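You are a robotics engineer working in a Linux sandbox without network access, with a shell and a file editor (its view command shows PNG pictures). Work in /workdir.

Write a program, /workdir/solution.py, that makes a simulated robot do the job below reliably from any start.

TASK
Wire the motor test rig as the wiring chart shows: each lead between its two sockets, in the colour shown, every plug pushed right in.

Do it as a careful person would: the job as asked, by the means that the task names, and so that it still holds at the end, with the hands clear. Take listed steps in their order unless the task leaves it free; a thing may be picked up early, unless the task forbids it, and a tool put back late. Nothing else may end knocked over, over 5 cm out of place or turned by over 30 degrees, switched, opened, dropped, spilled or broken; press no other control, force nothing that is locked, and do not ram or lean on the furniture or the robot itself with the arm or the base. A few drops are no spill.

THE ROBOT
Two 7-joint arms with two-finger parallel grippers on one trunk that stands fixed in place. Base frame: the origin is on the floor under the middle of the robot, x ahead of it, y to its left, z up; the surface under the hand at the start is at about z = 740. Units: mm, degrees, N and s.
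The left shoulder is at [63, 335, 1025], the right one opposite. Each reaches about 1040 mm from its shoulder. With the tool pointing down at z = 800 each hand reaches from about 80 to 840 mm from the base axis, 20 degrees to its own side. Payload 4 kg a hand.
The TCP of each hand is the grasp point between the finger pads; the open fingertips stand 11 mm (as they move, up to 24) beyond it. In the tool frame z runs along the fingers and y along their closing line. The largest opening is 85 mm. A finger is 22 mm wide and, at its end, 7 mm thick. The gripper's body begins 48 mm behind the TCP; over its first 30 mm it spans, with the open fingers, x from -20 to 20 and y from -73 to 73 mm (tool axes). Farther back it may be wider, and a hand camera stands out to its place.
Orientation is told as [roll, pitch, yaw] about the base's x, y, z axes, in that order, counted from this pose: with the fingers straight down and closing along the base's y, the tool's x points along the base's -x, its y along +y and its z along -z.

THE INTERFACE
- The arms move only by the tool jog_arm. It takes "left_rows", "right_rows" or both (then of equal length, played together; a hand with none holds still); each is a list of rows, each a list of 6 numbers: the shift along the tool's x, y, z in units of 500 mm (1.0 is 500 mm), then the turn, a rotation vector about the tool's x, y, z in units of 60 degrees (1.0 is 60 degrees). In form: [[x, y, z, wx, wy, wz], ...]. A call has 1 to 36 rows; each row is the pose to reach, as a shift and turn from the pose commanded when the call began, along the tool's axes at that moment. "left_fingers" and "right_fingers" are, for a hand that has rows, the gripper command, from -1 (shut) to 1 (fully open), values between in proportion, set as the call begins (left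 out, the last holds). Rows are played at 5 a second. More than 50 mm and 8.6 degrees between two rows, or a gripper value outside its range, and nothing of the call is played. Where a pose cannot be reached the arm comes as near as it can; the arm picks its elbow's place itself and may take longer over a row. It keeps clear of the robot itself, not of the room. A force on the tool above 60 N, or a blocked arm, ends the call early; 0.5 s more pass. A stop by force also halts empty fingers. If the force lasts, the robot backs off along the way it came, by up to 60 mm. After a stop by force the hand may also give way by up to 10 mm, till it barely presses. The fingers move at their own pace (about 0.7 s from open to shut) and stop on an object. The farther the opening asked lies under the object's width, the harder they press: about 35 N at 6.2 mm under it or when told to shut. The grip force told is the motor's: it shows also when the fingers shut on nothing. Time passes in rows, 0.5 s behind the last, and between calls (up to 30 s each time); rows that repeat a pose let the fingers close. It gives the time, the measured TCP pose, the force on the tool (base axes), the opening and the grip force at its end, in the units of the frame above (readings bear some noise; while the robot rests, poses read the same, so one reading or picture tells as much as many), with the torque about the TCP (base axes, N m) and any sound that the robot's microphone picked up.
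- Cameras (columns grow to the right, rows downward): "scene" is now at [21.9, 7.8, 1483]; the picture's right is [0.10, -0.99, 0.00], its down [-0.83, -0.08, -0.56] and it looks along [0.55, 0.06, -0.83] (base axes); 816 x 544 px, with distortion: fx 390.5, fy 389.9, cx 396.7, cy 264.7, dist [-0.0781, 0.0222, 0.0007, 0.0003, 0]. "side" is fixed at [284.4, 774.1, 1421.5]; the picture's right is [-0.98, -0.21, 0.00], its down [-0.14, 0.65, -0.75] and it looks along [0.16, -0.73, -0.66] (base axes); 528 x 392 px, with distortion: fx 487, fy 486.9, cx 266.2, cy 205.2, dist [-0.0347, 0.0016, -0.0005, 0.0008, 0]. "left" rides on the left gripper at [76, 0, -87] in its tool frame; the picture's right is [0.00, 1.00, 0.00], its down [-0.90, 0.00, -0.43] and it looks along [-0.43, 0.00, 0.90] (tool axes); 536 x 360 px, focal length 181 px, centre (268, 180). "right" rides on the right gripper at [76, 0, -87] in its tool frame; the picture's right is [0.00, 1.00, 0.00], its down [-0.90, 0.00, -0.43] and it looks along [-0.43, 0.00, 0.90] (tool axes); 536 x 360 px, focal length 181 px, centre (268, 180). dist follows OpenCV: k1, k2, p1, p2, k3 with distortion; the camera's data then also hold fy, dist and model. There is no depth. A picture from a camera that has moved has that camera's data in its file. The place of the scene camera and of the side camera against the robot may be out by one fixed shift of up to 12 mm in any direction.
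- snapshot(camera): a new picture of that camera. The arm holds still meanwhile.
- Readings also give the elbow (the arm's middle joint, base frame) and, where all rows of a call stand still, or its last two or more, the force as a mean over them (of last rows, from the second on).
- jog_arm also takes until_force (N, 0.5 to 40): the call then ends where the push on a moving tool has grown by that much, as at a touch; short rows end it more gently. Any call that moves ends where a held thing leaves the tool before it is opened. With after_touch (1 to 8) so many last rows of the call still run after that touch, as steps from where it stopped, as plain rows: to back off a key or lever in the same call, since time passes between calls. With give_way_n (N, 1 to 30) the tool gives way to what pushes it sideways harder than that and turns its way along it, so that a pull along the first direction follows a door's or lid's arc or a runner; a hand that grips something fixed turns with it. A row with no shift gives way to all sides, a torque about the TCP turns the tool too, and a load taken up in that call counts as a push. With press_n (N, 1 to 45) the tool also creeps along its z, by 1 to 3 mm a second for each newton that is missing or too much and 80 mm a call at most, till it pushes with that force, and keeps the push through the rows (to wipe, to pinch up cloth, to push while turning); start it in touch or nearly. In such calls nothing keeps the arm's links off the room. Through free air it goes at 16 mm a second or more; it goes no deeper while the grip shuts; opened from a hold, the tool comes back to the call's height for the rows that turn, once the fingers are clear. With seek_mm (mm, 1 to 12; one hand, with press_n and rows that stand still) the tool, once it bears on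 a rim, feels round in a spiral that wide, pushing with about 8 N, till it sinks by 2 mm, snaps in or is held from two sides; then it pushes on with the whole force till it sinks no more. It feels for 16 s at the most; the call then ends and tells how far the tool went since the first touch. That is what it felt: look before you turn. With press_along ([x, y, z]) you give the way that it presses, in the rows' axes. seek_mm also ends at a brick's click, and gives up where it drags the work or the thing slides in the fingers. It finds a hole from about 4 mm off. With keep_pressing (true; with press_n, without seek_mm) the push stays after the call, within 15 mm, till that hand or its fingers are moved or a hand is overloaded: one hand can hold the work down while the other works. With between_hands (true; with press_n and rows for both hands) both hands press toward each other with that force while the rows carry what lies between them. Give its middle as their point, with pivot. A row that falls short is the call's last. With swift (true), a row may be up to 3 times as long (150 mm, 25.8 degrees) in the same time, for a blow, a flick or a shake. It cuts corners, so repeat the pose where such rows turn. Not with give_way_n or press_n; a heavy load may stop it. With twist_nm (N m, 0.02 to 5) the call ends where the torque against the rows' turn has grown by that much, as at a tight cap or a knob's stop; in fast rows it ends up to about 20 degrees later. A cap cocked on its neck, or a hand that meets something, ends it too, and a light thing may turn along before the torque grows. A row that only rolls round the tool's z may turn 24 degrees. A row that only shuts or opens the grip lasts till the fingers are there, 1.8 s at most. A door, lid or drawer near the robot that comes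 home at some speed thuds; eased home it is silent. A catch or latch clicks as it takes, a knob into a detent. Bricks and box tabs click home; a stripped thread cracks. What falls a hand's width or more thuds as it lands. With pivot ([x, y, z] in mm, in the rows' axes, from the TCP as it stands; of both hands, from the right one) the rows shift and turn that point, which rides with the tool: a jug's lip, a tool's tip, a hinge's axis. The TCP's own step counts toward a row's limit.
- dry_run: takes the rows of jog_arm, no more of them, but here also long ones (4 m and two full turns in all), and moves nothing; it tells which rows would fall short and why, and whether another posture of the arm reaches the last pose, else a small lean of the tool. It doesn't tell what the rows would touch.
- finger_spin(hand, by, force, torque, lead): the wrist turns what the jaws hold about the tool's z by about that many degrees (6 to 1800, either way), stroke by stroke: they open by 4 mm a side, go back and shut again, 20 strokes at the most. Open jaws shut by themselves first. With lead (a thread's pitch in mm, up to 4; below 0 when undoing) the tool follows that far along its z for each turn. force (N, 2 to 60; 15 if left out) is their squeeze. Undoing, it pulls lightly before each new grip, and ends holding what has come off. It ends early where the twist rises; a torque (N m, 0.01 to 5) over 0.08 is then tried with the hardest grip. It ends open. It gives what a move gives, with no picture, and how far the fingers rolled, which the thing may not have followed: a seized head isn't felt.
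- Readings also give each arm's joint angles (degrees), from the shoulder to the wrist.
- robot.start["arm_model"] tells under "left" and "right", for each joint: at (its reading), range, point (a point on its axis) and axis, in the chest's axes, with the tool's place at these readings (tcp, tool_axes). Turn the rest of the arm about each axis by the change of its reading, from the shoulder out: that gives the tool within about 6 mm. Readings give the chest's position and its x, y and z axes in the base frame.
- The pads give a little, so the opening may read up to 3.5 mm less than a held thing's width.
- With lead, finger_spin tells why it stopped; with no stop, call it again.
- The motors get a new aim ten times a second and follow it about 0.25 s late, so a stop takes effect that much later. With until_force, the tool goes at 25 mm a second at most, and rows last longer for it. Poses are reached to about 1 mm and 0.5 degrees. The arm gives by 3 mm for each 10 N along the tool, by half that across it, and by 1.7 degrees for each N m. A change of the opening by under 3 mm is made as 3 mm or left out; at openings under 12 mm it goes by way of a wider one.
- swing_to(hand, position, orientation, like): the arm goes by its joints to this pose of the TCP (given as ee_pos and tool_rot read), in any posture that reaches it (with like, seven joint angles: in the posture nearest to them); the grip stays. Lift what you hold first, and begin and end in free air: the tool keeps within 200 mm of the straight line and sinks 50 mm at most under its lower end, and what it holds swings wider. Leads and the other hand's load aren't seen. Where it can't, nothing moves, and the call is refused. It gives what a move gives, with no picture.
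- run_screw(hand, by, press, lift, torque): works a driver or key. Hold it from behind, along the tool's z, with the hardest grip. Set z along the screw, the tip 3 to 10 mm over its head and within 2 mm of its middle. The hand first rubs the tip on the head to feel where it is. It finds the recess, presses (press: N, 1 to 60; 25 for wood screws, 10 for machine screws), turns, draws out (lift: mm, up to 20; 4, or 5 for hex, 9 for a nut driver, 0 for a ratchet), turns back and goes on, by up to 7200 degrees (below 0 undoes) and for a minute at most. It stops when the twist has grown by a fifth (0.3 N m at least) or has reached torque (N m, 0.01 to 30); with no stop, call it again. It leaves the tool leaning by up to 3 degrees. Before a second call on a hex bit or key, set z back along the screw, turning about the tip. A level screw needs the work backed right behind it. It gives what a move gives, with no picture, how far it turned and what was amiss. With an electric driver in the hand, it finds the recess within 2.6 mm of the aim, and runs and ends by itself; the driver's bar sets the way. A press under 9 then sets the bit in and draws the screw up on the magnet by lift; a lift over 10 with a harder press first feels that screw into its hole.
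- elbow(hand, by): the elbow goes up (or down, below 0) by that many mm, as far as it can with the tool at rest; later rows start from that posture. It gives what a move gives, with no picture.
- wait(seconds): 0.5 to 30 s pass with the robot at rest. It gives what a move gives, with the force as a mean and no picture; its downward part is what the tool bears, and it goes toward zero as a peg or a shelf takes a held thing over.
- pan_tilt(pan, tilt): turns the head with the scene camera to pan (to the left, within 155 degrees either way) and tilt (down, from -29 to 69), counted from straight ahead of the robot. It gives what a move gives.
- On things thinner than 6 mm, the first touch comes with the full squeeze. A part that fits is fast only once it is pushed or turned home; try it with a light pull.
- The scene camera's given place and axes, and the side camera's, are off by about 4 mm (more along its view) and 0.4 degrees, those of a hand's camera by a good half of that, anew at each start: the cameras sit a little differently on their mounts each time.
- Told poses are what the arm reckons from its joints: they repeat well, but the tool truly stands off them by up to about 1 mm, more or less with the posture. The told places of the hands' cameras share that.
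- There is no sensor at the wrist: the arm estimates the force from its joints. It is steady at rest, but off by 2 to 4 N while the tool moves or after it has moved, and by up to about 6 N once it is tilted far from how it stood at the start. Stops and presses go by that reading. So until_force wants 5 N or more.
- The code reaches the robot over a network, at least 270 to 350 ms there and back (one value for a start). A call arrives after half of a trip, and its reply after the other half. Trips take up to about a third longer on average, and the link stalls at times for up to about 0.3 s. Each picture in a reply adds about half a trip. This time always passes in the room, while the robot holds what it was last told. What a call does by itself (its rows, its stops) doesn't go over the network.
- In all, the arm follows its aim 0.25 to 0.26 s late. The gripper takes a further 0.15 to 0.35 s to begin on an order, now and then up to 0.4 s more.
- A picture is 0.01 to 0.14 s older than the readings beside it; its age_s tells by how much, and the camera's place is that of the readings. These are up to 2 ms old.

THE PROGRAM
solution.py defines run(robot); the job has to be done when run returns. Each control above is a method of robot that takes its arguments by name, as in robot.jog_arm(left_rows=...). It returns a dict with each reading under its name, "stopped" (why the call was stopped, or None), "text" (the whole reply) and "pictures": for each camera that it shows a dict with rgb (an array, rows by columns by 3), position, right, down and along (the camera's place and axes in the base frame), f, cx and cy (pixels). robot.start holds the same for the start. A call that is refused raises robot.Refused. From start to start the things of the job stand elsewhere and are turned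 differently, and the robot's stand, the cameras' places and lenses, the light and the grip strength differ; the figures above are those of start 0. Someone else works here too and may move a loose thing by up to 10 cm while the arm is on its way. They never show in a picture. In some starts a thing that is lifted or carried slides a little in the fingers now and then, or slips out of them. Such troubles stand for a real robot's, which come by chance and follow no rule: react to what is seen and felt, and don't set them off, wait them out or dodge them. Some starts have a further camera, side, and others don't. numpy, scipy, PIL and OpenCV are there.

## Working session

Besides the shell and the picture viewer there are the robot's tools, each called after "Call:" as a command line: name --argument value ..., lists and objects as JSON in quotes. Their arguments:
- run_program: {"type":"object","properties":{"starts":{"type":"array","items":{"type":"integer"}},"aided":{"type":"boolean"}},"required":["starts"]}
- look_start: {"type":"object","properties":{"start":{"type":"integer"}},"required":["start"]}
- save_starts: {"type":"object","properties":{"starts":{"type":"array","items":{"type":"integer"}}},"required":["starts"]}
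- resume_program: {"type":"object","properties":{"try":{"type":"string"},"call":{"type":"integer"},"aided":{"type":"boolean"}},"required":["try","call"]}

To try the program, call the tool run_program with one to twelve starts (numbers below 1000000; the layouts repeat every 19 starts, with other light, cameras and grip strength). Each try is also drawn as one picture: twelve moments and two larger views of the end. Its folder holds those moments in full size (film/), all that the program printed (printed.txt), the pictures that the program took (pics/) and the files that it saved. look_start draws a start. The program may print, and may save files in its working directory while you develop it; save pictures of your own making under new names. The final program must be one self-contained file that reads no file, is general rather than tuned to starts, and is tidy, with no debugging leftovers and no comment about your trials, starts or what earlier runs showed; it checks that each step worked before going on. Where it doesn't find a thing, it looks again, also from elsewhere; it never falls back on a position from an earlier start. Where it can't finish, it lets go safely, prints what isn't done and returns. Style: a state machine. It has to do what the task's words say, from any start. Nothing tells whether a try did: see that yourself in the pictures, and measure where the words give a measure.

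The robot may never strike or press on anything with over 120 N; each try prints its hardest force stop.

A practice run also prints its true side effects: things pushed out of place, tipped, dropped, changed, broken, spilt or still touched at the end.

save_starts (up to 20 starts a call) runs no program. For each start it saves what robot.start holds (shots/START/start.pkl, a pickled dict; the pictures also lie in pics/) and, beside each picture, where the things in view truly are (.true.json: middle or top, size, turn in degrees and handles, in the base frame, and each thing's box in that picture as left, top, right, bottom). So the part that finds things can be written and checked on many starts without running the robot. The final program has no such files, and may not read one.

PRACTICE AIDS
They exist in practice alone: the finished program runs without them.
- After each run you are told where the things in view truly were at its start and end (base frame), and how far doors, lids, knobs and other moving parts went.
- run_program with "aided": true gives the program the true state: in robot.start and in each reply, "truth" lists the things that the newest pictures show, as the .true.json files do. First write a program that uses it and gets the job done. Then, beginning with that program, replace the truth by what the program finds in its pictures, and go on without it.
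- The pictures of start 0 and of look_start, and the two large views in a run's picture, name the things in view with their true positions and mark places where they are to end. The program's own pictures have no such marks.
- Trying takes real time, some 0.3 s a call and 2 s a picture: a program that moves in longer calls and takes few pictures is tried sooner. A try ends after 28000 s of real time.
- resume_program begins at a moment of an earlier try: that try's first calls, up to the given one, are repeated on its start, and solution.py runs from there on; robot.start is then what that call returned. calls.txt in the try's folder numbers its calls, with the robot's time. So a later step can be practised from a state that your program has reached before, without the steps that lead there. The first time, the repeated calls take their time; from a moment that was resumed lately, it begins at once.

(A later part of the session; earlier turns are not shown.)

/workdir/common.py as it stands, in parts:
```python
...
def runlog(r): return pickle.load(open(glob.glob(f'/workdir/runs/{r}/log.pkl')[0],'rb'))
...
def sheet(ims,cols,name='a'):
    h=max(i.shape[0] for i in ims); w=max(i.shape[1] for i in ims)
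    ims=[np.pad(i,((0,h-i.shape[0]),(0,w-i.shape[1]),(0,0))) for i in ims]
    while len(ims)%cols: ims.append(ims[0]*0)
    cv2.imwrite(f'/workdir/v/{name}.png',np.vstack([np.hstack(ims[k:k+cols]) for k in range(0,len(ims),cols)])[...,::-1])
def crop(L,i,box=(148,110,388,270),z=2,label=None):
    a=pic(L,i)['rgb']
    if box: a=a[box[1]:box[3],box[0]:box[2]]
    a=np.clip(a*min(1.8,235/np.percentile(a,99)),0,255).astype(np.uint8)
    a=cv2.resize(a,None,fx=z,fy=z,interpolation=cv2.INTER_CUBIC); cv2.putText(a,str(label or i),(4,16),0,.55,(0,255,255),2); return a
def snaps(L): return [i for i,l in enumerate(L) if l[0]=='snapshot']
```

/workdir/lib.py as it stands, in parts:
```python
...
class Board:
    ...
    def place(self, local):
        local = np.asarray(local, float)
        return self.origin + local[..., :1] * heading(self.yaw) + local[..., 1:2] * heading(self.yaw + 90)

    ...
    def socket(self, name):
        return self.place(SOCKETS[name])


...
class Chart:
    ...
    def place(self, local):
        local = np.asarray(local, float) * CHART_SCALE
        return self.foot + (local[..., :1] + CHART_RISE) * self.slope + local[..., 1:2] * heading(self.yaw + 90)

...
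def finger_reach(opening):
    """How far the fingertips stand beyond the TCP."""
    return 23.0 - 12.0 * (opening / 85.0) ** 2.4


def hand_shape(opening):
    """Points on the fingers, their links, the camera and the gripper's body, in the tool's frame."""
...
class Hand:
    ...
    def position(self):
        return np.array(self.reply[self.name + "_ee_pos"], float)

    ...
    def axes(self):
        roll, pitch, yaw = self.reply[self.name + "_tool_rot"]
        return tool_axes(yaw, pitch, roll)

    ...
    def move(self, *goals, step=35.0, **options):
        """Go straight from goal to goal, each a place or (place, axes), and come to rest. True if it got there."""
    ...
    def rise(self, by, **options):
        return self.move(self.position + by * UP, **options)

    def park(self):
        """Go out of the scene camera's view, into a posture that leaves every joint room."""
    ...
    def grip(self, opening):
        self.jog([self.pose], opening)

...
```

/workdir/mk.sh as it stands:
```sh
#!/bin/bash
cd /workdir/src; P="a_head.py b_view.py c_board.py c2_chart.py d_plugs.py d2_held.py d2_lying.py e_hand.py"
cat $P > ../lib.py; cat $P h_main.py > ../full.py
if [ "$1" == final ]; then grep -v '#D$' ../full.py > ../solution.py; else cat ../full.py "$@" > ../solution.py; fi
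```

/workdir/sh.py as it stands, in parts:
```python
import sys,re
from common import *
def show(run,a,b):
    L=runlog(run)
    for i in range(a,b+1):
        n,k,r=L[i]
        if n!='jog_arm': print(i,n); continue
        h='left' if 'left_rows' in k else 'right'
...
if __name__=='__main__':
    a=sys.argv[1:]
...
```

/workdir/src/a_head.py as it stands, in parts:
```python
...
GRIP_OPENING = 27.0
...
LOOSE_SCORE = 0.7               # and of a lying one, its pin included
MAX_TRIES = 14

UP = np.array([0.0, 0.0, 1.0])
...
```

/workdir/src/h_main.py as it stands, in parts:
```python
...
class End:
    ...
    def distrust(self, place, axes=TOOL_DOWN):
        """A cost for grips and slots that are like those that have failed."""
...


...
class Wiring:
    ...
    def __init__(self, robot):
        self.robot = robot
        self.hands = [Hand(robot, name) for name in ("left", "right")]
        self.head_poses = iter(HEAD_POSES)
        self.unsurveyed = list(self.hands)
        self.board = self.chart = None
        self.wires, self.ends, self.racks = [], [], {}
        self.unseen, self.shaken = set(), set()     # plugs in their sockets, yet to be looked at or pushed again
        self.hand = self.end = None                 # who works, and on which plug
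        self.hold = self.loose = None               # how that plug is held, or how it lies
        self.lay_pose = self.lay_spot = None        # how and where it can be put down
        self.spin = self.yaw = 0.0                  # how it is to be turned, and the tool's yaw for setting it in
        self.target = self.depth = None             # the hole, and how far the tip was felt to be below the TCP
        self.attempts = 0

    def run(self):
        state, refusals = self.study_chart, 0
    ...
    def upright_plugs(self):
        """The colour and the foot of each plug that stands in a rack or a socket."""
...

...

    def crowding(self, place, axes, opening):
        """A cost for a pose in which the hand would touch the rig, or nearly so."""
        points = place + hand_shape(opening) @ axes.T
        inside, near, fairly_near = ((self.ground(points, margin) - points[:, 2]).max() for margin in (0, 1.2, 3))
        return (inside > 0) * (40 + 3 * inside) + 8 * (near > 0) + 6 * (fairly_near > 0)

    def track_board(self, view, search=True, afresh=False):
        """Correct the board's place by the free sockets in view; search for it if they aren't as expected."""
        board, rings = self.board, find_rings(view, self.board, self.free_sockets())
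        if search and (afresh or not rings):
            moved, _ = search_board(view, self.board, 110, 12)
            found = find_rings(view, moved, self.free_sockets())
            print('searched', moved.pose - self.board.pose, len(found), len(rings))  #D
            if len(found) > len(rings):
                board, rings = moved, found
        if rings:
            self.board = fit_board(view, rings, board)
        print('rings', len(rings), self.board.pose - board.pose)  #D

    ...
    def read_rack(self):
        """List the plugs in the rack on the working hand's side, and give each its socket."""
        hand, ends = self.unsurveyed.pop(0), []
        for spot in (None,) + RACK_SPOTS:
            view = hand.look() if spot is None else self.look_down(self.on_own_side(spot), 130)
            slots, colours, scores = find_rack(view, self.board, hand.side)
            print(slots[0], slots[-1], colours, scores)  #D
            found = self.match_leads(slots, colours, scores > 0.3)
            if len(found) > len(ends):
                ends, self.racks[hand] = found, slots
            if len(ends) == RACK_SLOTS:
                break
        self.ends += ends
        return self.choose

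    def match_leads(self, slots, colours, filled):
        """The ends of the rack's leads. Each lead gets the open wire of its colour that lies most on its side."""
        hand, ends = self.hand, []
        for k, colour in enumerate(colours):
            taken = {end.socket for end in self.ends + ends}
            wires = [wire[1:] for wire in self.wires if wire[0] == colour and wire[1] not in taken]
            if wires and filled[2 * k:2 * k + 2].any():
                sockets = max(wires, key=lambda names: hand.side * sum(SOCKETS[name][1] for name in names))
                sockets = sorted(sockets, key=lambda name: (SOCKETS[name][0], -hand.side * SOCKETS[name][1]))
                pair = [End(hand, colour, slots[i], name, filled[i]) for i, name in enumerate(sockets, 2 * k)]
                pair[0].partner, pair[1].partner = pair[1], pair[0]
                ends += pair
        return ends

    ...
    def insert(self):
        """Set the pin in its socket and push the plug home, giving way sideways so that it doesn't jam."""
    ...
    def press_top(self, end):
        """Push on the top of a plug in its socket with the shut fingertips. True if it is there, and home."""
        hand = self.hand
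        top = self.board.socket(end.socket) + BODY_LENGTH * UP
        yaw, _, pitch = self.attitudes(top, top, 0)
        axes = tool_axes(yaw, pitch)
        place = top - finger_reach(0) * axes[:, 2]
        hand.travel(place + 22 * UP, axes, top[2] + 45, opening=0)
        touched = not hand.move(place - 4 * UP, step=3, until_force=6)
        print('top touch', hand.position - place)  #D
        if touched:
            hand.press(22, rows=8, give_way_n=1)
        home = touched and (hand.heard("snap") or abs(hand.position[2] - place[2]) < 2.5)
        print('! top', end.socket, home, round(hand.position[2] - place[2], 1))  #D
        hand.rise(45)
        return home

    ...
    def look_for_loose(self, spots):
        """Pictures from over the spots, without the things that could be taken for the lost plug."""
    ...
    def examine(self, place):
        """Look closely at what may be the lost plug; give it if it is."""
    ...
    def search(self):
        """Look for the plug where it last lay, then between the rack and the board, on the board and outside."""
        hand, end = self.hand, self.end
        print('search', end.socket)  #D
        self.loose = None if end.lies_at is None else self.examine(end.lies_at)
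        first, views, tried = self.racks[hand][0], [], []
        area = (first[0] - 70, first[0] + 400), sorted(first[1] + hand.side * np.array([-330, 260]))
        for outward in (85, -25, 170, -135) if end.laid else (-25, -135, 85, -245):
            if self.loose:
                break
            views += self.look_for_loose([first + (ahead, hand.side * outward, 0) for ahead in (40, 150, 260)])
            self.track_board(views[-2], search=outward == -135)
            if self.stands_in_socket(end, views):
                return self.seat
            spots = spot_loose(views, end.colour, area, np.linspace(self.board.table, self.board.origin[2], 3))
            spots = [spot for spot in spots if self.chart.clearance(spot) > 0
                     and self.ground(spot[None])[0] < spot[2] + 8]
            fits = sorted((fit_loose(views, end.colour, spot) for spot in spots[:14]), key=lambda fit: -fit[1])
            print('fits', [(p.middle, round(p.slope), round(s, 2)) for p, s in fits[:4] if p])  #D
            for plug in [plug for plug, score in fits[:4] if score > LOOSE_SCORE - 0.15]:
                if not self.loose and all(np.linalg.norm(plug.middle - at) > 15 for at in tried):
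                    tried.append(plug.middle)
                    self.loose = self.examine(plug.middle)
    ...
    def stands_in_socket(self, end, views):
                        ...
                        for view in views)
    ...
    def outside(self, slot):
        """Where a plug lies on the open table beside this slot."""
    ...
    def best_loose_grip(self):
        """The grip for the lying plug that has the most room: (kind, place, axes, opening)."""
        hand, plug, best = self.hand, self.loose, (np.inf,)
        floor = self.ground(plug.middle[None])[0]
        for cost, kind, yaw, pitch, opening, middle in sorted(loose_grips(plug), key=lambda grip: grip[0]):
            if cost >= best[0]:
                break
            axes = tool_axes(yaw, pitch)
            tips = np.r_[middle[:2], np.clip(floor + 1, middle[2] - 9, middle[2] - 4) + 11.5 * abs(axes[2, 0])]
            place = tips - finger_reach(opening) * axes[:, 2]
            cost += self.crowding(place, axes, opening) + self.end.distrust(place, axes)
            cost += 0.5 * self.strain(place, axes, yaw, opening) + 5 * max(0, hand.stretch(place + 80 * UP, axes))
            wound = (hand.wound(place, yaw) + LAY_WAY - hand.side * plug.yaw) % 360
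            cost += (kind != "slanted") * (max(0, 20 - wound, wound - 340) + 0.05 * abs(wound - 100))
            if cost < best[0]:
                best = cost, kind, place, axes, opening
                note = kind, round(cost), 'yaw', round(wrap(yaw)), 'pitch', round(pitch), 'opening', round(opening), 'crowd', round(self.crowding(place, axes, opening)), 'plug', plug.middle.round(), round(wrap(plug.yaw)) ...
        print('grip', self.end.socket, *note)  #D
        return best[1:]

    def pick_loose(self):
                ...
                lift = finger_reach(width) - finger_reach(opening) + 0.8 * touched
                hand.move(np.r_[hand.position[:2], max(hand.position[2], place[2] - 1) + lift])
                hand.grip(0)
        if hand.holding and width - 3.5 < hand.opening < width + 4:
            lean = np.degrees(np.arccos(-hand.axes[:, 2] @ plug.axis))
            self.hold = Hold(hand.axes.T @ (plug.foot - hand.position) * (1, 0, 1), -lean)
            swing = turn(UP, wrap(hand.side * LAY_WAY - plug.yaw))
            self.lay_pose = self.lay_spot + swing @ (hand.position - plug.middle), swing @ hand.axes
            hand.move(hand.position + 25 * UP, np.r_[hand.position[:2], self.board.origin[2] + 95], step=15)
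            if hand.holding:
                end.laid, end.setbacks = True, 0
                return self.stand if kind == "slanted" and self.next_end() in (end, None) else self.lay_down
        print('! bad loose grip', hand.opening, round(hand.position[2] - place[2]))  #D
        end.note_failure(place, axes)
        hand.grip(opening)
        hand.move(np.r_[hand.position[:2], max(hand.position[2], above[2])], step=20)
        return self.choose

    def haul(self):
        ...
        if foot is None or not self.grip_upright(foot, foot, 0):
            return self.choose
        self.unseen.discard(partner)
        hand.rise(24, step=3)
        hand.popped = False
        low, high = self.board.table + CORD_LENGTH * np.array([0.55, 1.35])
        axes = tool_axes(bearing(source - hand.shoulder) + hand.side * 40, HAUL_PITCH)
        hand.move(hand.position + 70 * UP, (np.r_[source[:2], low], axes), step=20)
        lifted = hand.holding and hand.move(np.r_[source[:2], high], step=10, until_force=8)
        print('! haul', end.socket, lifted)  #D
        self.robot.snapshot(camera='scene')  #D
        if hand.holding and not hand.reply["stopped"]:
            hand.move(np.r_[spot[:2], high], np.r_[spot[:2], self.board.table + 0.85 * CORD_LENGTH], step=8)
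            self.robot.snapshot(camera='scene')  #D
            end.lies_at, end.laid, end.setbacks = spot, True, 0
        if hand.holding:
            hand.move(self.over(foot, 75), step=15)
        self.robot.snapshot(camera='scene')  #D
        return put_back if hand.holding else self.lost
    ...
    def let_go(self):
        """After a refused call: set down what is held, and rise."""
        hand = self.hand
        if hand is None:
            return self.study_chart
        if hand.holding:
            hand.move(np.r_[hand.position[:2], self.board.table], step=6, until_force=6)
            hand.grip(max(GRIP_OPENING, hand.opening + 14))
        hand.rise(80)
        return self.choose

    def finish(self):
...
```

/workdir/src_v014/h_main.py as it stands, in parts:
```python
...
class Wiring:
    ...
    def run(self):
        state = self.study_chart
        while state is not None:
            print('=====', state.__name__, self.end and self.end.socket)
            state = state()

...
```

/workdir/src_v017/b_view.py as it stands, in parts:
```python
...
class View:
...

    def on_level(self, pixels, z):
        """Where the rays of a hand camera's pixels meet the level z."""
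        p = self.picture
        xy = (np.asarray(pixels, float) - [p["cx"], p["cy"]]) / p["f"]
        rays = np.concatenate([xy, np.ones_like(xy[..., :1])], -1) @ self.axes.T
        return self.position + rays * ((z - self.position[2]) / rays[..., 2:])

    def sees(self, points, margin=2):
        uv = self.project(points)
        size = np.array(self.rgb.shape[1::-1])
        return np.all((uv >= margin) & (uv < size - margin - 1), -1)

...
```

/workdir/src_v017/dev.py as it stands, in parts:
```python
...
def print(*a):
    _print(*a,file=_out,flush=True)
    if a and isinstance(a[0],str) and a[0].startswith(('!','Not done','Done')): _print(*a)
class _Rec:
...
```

```bash
cd /workdir && python sh.py 018_start16 68 112 | cut -c1-175 | grep -v snapshot; grep -n "grip MOTOR\|^stand \|^stands\|top touch" runs/018_start16/log.txt | head -12 | cut -c1-150; python -c "
from common import *
L=runlog('018_start16')
S=snaps(L); print([i for i in S if 55<i<125])
for i in (69,78,86,110):
    i=min(S,key=lambda j:abs(j-i))
    print(i,[(t['name'][:3],t['centre'],t.get('tilt')) for t in L[i][2]['truth'] if 'yellow plug' in t['name'] or 'blue plug' in t['name'] if t['centre'][1]<120])
"
```

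```text
018_start16
68 9 [456.3, -297.5, 844.1] [0.0, 0.0, -90.0] F [0.4, 0.2, -1.3] o 27.5 J [-3, 29, -10, 112, 8, 40, 78] {'fingers': -0.4} 
70 12 [440.5, -43.6, 845.1] [-0.1, -29.9, -44.4] F [0.4, -0.7, -1.7] o 34.4 J [52, 40, -5, 98, 41, 56, 52] {'fingers': -0.2} 
71 4 [442.0, -44.8, 818.9] [-0.1, -29.9, -44.4] F [-0.8, -0.3, -1.1] o 34.4 J [52, 43, -4, 99, 42, 53, 49] {'l_force': 10} 
72 9 [441.5, -44.0, 800.4] [0.0, -29.9, -44.4] F [0.9, 0.3, 0.1] o 34.7 J [54, 45, -2, 100, 42, 50, 48] {'l_force': 6} stopped in row 9 (right hand): the force on the tool cha
73 3 [441.6, -44.0, 802.8] [0.0, -29.9, -44.4] F [0.9, 0.2, -0.6] o 34.4 J [54, 44, -2, 100, 42, 50, 48]  
74 1 [446.9, -37.7, 804.4] [1.2, -29.8, -45.0] F [10.7, 8.8, 0.0] o 13.1 J [54, 44, -2, 99, 42, 50, 48] {'fingers': -1.0} 
75 7 [442.5, -42.9, 868.1] [0.0, -29.9, -44.4] F [0.9, 0.0, -1.8] o 13.1 J [52, 38, -5, 97, 39, 58, 55]  heard: pop
76 22 [448.1, -139.7, 848.7] [-0.3, 62.4, -110.2] F [2.1, 0.6, 0.9] o 13.1 J [-56, 78, -67, 132, -22, -5, 116]  
77 3 [449.1, -139.6, 828.4] [0.4, 62.9, -109.6] F [1.1, 1.6, 0.8] o 13.1 J [-56, 82, -65, 132, -19, -6, 118]  
79 5 [450.2, -135.5, 806.6] [-0.6, 62.7, -110.9] F [1.3, -0.1, 1.0] o 13.1 J [-55, 86, -64, 131, -22, -9, 123] {'l_force': 12} 
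80 9 [450.0, -132.5, 795.4] [0.1, 63.5, -109.3] F [1.9, 5.3, 3.4] o 13.1 J [-55, 88, -63, 130, -20, -8, 124] {'l_force': 6} 
81 4 [450.7, -131.4, 792.4] [0.4, 63.5, -109.1] F [1.5, 1.1, 7.9] o 13.1 J [-55, 89, -63, 130, -20, -8, 124] {'press_n': 10, 'e_way_n': 1} 
82 1 [450.8, -131.5, 792.5] [0.4, 63.5, -109.1] F [1.2, -0.2, 1.7] o 26.9 J [-55, 89, -63, 130, -20, -8, 124] {'fingers': -0.4} 
83 9 [440.9, -156.6, 852.2] [0.9, 63.1, -108.7] F [1.8, 1.7, 0.9] o 26.9 J [-60, 77, -66, 133, -23, -2, 119]  
84 18 [349.8, -480.2, 1030.7] [-0.1, 0.2, -80.2] F [0.4, -0.1, -0.7] o 26.9 J [-86, 13, -70, 104, 13, 72, 113]  
85 swing_to
86 18 [443.6, -50.9, 845.8] [-0.2, 0.1, -90.0] F [-0.3, 0.0, 0.5] o 26.9 J [27, 36, -13, 97, 10, 48, 45] {'fingers': -0.4} 
88 7 [522.3, -60.6, 844.5] [0.2, 0.2, -90.0] F [0.1, 0.7, -0.2] o 26.9 J [22, 43, -13, 84, 11, 54, 52] {'fingers': -0.4} 
90 7 [601.8, -69.0, 844.2] [-0.1, -0.1, -90.1] F [1.0, 0.1, -1.3] o 26.9 J [20, 51, -13, 67, 11, 64, 57] {'fingers': -0.4} 
92 6 [598.4, -8.7, 845.1] [-0.1, -0.1, -90.1] F [-1.2, -0.4, -0.9] o 26.9 J [26, 54, -12, 59, 11, 68, 53] {'fingers': -0.4} 
94 9 [437.5, -38.6, 851.0] [0.2, 0.0, -60.0] F [0.1, -1.2, -0.6] o 0.0 J [24, 37, -22, 96, 17, 50, 68] {'fingers': -1.0} 
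95 11 [437.3, -39.3, 825.5] [0.2, 0.0, -60.0] F [0.6, -0.3, 0.4] o 0.0 J [25, 39, -19, 98, 17, 46, 68] {'l_force': 6} 
96 4 [437.0, -39.1, 870.1] [0.2, 0.0, -60.0] F [0.3, -0.5, 0.8] o 0.0 J [24, 35, -21, 95, 15, 52, 69]  
97 7 [493.8, -0.4, 850.8] [-0.1, 0.0, -60.0] F [-0.4, 0.0, -0.2] o 0.0 J [26, 44, -20, 81, 16, 58, 71] {'fingers': -1.0} 
98 11 [493.6, -0.7, 829.8] [0.0, 0.0, -60.0] F [-0.1, -1.3, 4.8] o 0.0 J [26, 46, -20, 82, 17, 55, 70] {'l_force': 6} 
99 4 [493.4, -1.2, 871.4] [0.0, 0.0, -60.0] F [0.4, -0.7, -2.3] o 0.0 J [26, 43, -21, 80, 16, 60, 71]  
100 10 [415.6, -172.1, 844.4] [0.1, 0.0, -90.0] F [0.8, 0.1, -0.6] o 26.9 J [13, 28, -14, 114, 11, 39, 56] {'fingers': -0.4} 
102 8 [526.0, -171.9, 844.4] [0.0, 0.0, -90.0] F [0.1, -0.7, -2.2] o 26.9 J [11, 38, -13, 93, 10, 50, 63] {'fingers': -0.4} 
104 8 [635.2, -172.1, 844.3] [0.1, 0.0, -90.0] F [0.8, 1.4, -1.0] o 26.9 J [9, 50, -12, 68, 11, 63, 68] {'fingers': -0.4} 
106 10 [439.9, -160.0, 845.0] [-0.2, -0.1, -90.0] F [1.6, 1.1, -2.3] o 26.9 J [14, 31, -14, 108, 11, 42, 56] {'fingers': -0.4} 
108 7 [494.7, -115.0, 844.3] [-0.3, -0.1, -90.0] F [-0.1, -0.6, -1.4] o 26.9 J [17, 38, -14, 95, 11, 49, 54] {'fingers': -0.4} 
110 6 [540.6, -159.4, 844.5] [0.3, 0.0, -90.0] F [0.5, -0.1, -0.8] o 26.9 J [12, 40, -12, 90, 10, 51, 62] {'fingers': -0.4} 
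112 11 [376.3, -297.3, 844.0] [0.0, 0.0, -90.0] F [1.1, -0.1, -1.6] o 26.9 J [-6, 22, -15, 126, 10, 33, 74] {'fingers': -0.4} 
115:stands MOTOR 2 + []
125:grip MOTOR 2 + slanted 17 yaw -44 pitch -30 opening 35 crowd 6 plug [452. -53. 786.] -20 0
138:stand [ 455.56 -121.1   758.51] -110 6 [-15.67  -0.    30.5 ] -63
168:top touch [ 0.04 -0.48 -3.97]
173:top touch [-0.1  -0.01  0.33]
186:stands MOTOR 2 - []
196:grip MOTOR 2 - slanted 163 yaw 168 pitch -30 opening 26 crowd 149 plug [495. -83. 752.] 168 0
218:grip MOTOR 2 - endwise 71 yaw -99 pitch 0 opening 58 crowd 14 plug [495. -84. 752.] 171 0
240:grip MOTOR 2 - endwise 74 yaw -98 pitch 0 opening 58 crowd 6 plug [498. -85. 752.] 172 0
262:stands B+ []
349:grip MOTOR 2 + slanted 104 yaw 160 pitch -30 opening 24 crowd 76 plug [487. -98. 760.] 160 0
372:stand [ 495.62 -121.06  758.51] -60 0 [ 0.32  0.   36.99] 0
[57, 59, 61, 63, 65, 67, 69, 78, 87, 89, 91, 93, 101, 103, 105, 107, 109, 111, 113, 120, 122, 124]
69 [('yel', [445.0, -30.0, 783.0], 0), ('yel', [501.0, 8.0, 783.0], 0)]
78 [('yel', [458.0, -120.0, 836.0], 93), ('yel', [494.0, 0.0, 783.0], 0)]
87 [('yel', [488.0, -83.0, 749.0], 72), ('yel', [494.0, 0.0, 783.0], 0)]
109 [('yel', [488.0, -83.0, 749.0], 72), ('yel', [494.0, 0.0, 782.0], 0)]
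```

```bash
cd /workdir && sed -n 100,126p runs/018_start16/log.txt | grep -v "^  #" | cut -c1-220; python -c "
from common import *
L=runlog('018_start16')
sheet([crop(L,i,(108,20,428,240),1.25) for i in (63,65,67,78,87,89)],3)
"
```

```text
===== find MOTOR 2 +
plug [ 457.08 -125.14  758.51] [ 1.02 -4.01 -0.  ] 0.0 cord None
===== search MOTOR 2 +
search MOTOR 2 +
rings 0 [0. 0. 0. 0.]
stands MOTOR 2 + []
fits [(array([451.71, -53.67, 784.79]), 0, 0.94)]
examine [451.71 -53.67 784.79] 1.24 (array([458.84, -55.51, 785.7 ]), -20, 0)
===== pick_loose MOTOR 2 +
grip MOTOR 2 + slanted 17 yaw -44 pitch -30 opening 35 crowd 6 plug [452. -53. 786.] -20 0
! MOTOR 2 + slanted
```

View /workdir/v/a.png

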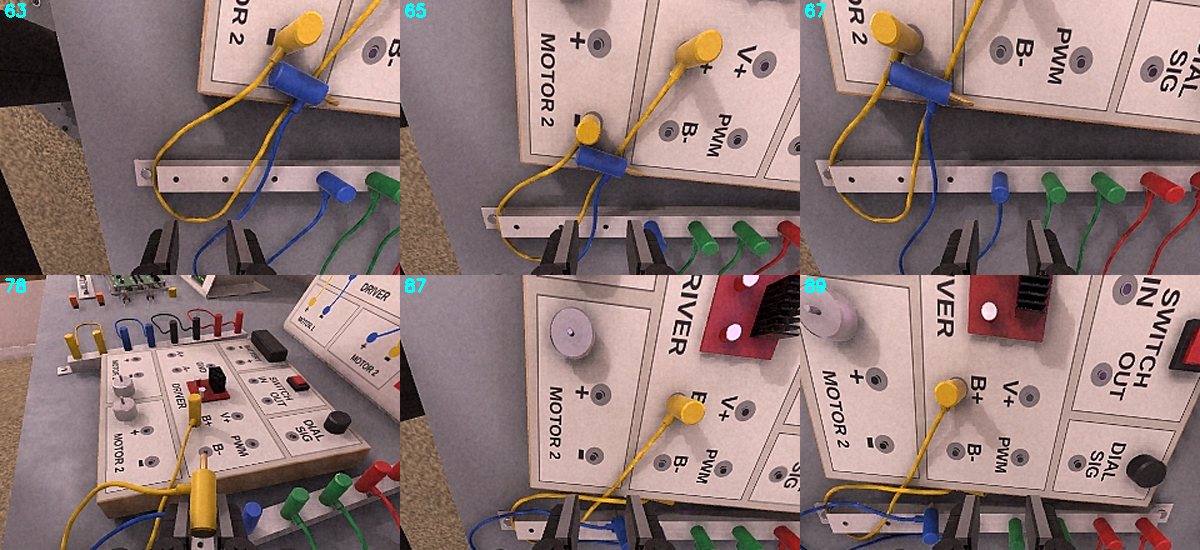

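```bash
cd /workdir && python - <<'E'
def sub(p,*pairs):
    s=open(p).read()
    for old,new in pairs:
        assert s.count(old)==1,(p,old,s.count(old))
        s=s.replace(old,new)
    open(p,'w').write(s)
sub('src/h_main.py',
('''        touched = not hand.move(place - 4 * UP, step=3, until_force=6)
        print('top touch', hand.position - place)  #D
''','''        hand.move(place - 8 * UP, step=2, until_force=6)
        touched = hand.position[2] > place[2] - 5
        print('top touch', hand.position - place)  #D
'''),
('''        """Look for the plug where it last lay, then between the rack and the board, on the board and outside."""
        hand, end = self.hand, self.end
        print('search', end.socket)  #D
        self.loose = None if end.lies_at is None else self.examine(end.lies_at)
        first, views, tried = self.racks[hand][0], [], []
''','''        """Look for the plug in its socket, where it last lay, beside the board, on the board and outside."""
        hand, end = self.hand, self.end
        print('search', end.socket)  #D
        first, views, tried = self.racks[hand][0], [], []
        if not end.laid:
            views = self.look_for_loose([self.board.socket(end.socket) + (ahead, 0, 0) for ahead in (-45, 45)])
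            self.track_board(views[0])
            if self.stands_in_socket(end, views):
                return self.seat
        self.loose = None if end.lies_at is None else self.examine(end.lies_at)
'''),
('''            self.track_board(views[-2], search=outward == -135)
            if self.stands_in_socket(end, views):
                return self.seat
''',''),
('''    def crowding(self, place, axes, opening):
        """A cost for a pose in which the hand would touch the rig, or nearly so."""
        points = place + hand_shape(opening) @ axes.T
''','''    def crowding(self, place, axes, *openings):
        """A cost for a pose in which the hand would touch the rig, or nearly so, at any of these openings."""
        points = place + np.concatenate([hand_shape(opening) for opening in openings]) @ axes.T
'''),
('''            cost += self.crowding(place, axes, opening) + self.end.distrust(place, axes)
''','''            cost += self.crowding(place, axes, opening) + self.end.distrust(place, axes)
            cost += 100 * self.pinches_upright(place, axes, opening)
'''),
('''    def track_board(self,''','''    def pinches_upright(self, place, axes, opening):
        """Whether a plug that stands somewhere would be between the fingers."""
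        tops = np.array([foot + (BODY_LENGTH - 3) * UP for _, foot in self.upright_plugs()]).reshape(-1, 3)
        x, y, z = ((tops - place) @ axes).T
        return np.any((np.abs(x) < 11 + PLUG_RADIUS) & (np.abs(y) < opening / 2) & (z < finger_reach(opening)))

    def track_board(self,'''),
('''            hand.move(hand.position + 25 * UP, np.r_[hand.position[:2], self.board.origin[2] + 95], step=15)
            if hand.holding:
''','''            free = hand.rise(30, step=3, until_force=7)
            if free and hand.move(np.r_[hand.position[:2], self.board.origin[2] + 95], step=15) and hand.holding:
'''),
('''    def crowding(self, place, axes, *openings):
        """A cost for a pose in which the hand would touch the rig, or nearly so, at any of these openings."""
        points = place + np.concatenate([hand_shape(opening) for opening in openings]) @ axes.T
''','''    def crowding(self, place, axes, opening):
        """A cost for a pose in which the hand would touch the rig, or nearly so."""
        points = place + hand_shape(opening) @ axes.T
'''),
)
E
grep -n "free = hand.rise" -B8 -A12 src/h_main.py; python - <<'E'
import sys; sys.path.insert(0,'/workdir')
from common import *
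import glob
# force while lifting loose plugs and while pulling plugs
for d in sorted(glob.glob('/workdir/runs/01[78]*')):
    L=runlog(d.split('/')[-1])
    for i,(n,k,r) in enumerate(L):
        if n=='jog_arm' and 'heard: pop' in r['text']:
            h='left' if 'left_rows' in k else 'right'
            print(d[-11:],i,len(k[h+'_rows']),r[h+'_wrist_force'],r['stopped'])
E
```

```text
560-                lift = finger_reach(width) - finger_reach(opening) + 0.8 * touched
561-                hand.move(np.r_[hand.position[:2], max(hand.position[2], place[2] - 1) + lift])
562-                hand.grip(0)
563-        if hand.holding and width - 3.5 < hand.opening < width + 4:
564-            lean = np.degrees(np.arccos(-hand.axes[:, 2] @ plug.axis))
565-            self.hold = Hold(hand.axes.T @ (plug.foot - hand.position) * (1, 0, 1), -lean)
566-            swing = turn(UP, wrap(hand.side * LAY_WAY - plug.yaw))
567-            self.lay_pose = self.lay_spot + swing @ (hand.position - plug.middle), swing @ hand.axes
568:            free = hand.rise(30, step=3, until_force=7)
569-            if free and hand.move(np.r_[hand.position[:2], self.board.origin[2] + 95], step=15) and hand.holding:
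570-                end.laid, end.setbacks = True, 0
571-                return self.stand if kind == "slanted" and self.next_end() in (end, None) else self.lay_down
572-        print('! bad loose grip', hand.opening, round(hand.position[2] - place[2]))  #D
573-        end.note_failure(place, axes)
574-        hand.grip(opening)
575-        hand.move(np.r_[hand.position[:2], max(hand.position[2], above[2])], step=20)
576-        return self.choose
577-
578-    def haul(self):
579-        """Fetch a plug out of a tight or unknown place by its lead.
580-
017_start10 196 10 [-0.1, -0.8, -1.6] None
017_start11 223 10 [1.9, 0.0, -2.7] None
017_start12 273 10 [0.4, -1.7, -0.9] None
/017_start5 62 10 [-0.5, 1.1, -2.5] None
/017_start6 60 10 [-0.9, -1.8, -2.6] None
018_start13 223 10 [0.0, 0.1, 0.2] None
018_start16 75 7 [0.9, 0.0, -1.8] None
018_start16 335 10 [1.3, 0.1, -1.8] None
/018_start4 90 10 [1.7, 0.0, -0.5] None
/018_start9 92 10 [0.3, -0.2, 0.2] None
```

```bash
cd /workdir && sed -i 's/free = hand.rise(30, step=3, until_force=7)/free = hand.rise(30, step=3, until_force=8)/' src/h_main.py && ls runs/018_start18/film runs/018_start18/pics | head -30; cat runs/018_start18/printed.txt | tail -5 | cut -c1-300; ./mk.sh final; python - <<'E'
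import ast,re
src=open('/workdir/solution.py').read(); tree=ast.parse(src)
# names that are assigned but never read
for fn in [n for n in ast.walk(tree) if isinstance(n,ast.FunctionDef)]:
    st={n.id for n in ast.walk(fn) if isinstance(n,ast.Name) and isinstance(n.ctx,ast.Store)}
    ld={n.id for n in ast.walk(fn) if isinstance(n,ast.Name) and isinstance(n.ctx,ast.Load)}
    args={a.arg for a in fn.args.args}-{'self'}
    u=(st|args)-ld-{'_'}
    if u: print('unused in',fn.name,u)
names=[n.name for n in ast.walk(tree) if isinstance(n,(ast.FunctionDef,ast.ClassDef))]+[t.id for n in tree.body if isinstance(n,ast.Assign) for t in ast.walk(n) if isinstance(t,ast.Name) and isinstance(t.ctx,ast.Store)]
names+=[n.attr for n in ast.walk(tree) if isinstance(n,ast.Attribute) and isinstance(n.ctx,ast.Store)]
print('used once',[n for n in set(names) if len(re.findall(r'\b'+n+r'\b',src))<2])
print([l for l in src.split('\n') if 'print(' in l or 'refusal' in l])
print(len(src.split('\n')),'lines')
E
```

```text
runs/018_start18/film:
00_0s.png
01_23s.png
02_56s.png
03_78s.png
04_103s.png
05_130s.png
06_172s.png
07_221s.png
08_278s.png
09_347s.png
10_459s.png
11_528s.png

runs/018_start18/pics:
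000_left.json
000_left.png
000_right.json
000_right.png
000_scene.json
000_scene.png
000_side.json
000_side.png
007_scene.json
007_scene.png
010_right.json
010_right.png
012_right.json
012_right.png
015_right.json
! lost OUT
! OUT endwise
! OUT slanted
! stood OUT 13
Not done: no plug is home in BATTERY -, BATTERY +, IN, GND, A+, A-, MOTOR 1 +, MOTOR 1 -
unused in haul {'lifted'}
used once ['on_level']
['        state, refusals = self.study_chart, 0', '        while state is not None and refusals < 4:', '            except self.robot.Refused as refusal:', '                state, refusals = self.let_go, refusals + 1', '        print("Not done: no plug is home in " + ", ".join(missing) if missing else "Done: every lead is wired.")']
1486 lines
```

```bash
cd /workdir && python - <<'E'
def sub(p,*pairs):
    s=open(p).read()
    for old,new in pairs:
        assert s.count(old)==1,(p,old,s.count(old))
        s=s.replace(old,new)
    open(p,'w').write(s)
s=open('src/b_view.py').read()
a=s.index('    def on_level'); b=s.index('    def sees')
open('src/b_view.py','w').write(s[:a]+s[b:])
sub('src/a_head.py',('MAX_TRIES = 14\n','MAX_TRIES, MAX_MISHAPS = 14, 6  # for one plug, and refused calls in all\n'))
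sub('src/h_main.py',
('''        state, refusals = self.study_chart, 0
        while state is not None and refusals < 4:
''','''        state = self.study_chart
        while state is not None and self.mishaps <= MAX_MISHAPS + 1:
'''),
('''            except self.robot.Refused as refusal:
                print('! refused', refusal)  #D
                state, refusals = self.let_go, refusals + 1
''','''            except (self.robot.Refused, ValueError) as error:
                print(f"The step '{state.__name__}' broke off: {error}")
                self.mishaps += 1
                state = self.let_go
'''),
('''        self.attempts = 0

''','''        self.attempts = self.mishaps = 0            # at this hole, and steps that broke off

'''),
('''        lifted = hand.holding and hand.move(np.r_[source[:2], high], step=10, until_force=8)
        print('! haul', end.socket, lifted)  #D
''','''        if hand.holding:
            hand.move(np.r_[source[:2], high], step=10, until_force=8)
        print('! haul', end.socket, hand.reply["stopped"])  #D
'''),
('''        """After a refused call: set down what is held, and rise."""
        hand = self.hand
        if hand is None:
            return self.study_chart
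        if hand.holding:
            hand.move(np.r_[hand.position[:2], self.board.table], step=6, until_force=6)
            hand.grip(max(GRIP_OPENING, hand.opening + 14))
        hand.rise(80)
        return self.choose
''','''        """After a step that broke off: set down what is held, rise, and go on unless it happens too often."""
        hand = self.hand
        if hand is not None:
            if hand.holding:
                hand.move(np.r_[hand.position[:2], self.board.table], step=6, until_force=6)
                hand.grip(max(GRIP_OPENING, hand.opening + 14))
            hand.rise(80)
            hand.park()
        if self.mishaps >= MAX_MISHAPS:
            return self.finish
        return self.study_chart if hand is None else self.choose
'''),
("hand, ends = self.unsurveyed.pop(0), []","hand, ends = self.hand, []"),
('''        self.ends += ends
''','''        self.ends += ends
        self.unsurveyed.remove(hand)
'''))
sub('src/dev.py',("('!','Not done','Done')","('!','Not done','Done','The step')"))
E
./mk.sh final; python -c "import solution"; head -c 900 runs/018_start18/calls.txt; grep -c snap runs/018_start18/calls.txt; grep "heard" runs/018_start18/calls.txt | head -3
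```

```text
1 3.9 s jog_arm
2 5.0 s swing_to
3 9.0 s jog_arm
4 13.0 s swing_to
5 13.3 s snapshot
6 22.6 s jog_arm
7 22.9 s snapshot
8 25.6 s jog_arm
9 25.9 s snapshot
10 28.9 s jog_arm
11 29.2 s snapshot
12 32.0 s jog_arm
13 32.3 s snapshot
14 32.9 s snapshot
15 37.6 s jog_arm
16 37.9 s snapshot
17 40.5 s jog_arm
18 42.3 s jog_arm
19 43.6 s jog_arm
20 46.8 s jog_arm
21 47.1 s snapshot
22 49.9 s jog_arm
23 50.2 s snapshot
24 51.8 s jog_arm
25 54.2 s jog_arm
26 55.8 s jog_arm
27 58.2 s jog_arm
28 60.0 s jog_arm
29 61.6 s jog_arm
30 63.8 s jog_arm
31 64.1 s snapshot
32 66.2 s jog_arm
33 68.0 s jog_arm
34 69.6 s jog_arm
35 73.2 s jog_arm
36 73.5 s snapshot
37 76.3 s jog_arm
38 76.6 s snapshot
39 78.2 s jog_arm
40 80.8 s jog_arm
41 82.4 s jog_arm
42 84.8 s jog_arm
43 86.6 s jog_arm
44 88.2 s jog_arm
45 90.6 s jog_arm
46 90.9 s snapshot
47 93.0 s jog_arm
48 94.8 s jog_arm
49 96.4 s jog_arm
50 100.0 s jog_66
```

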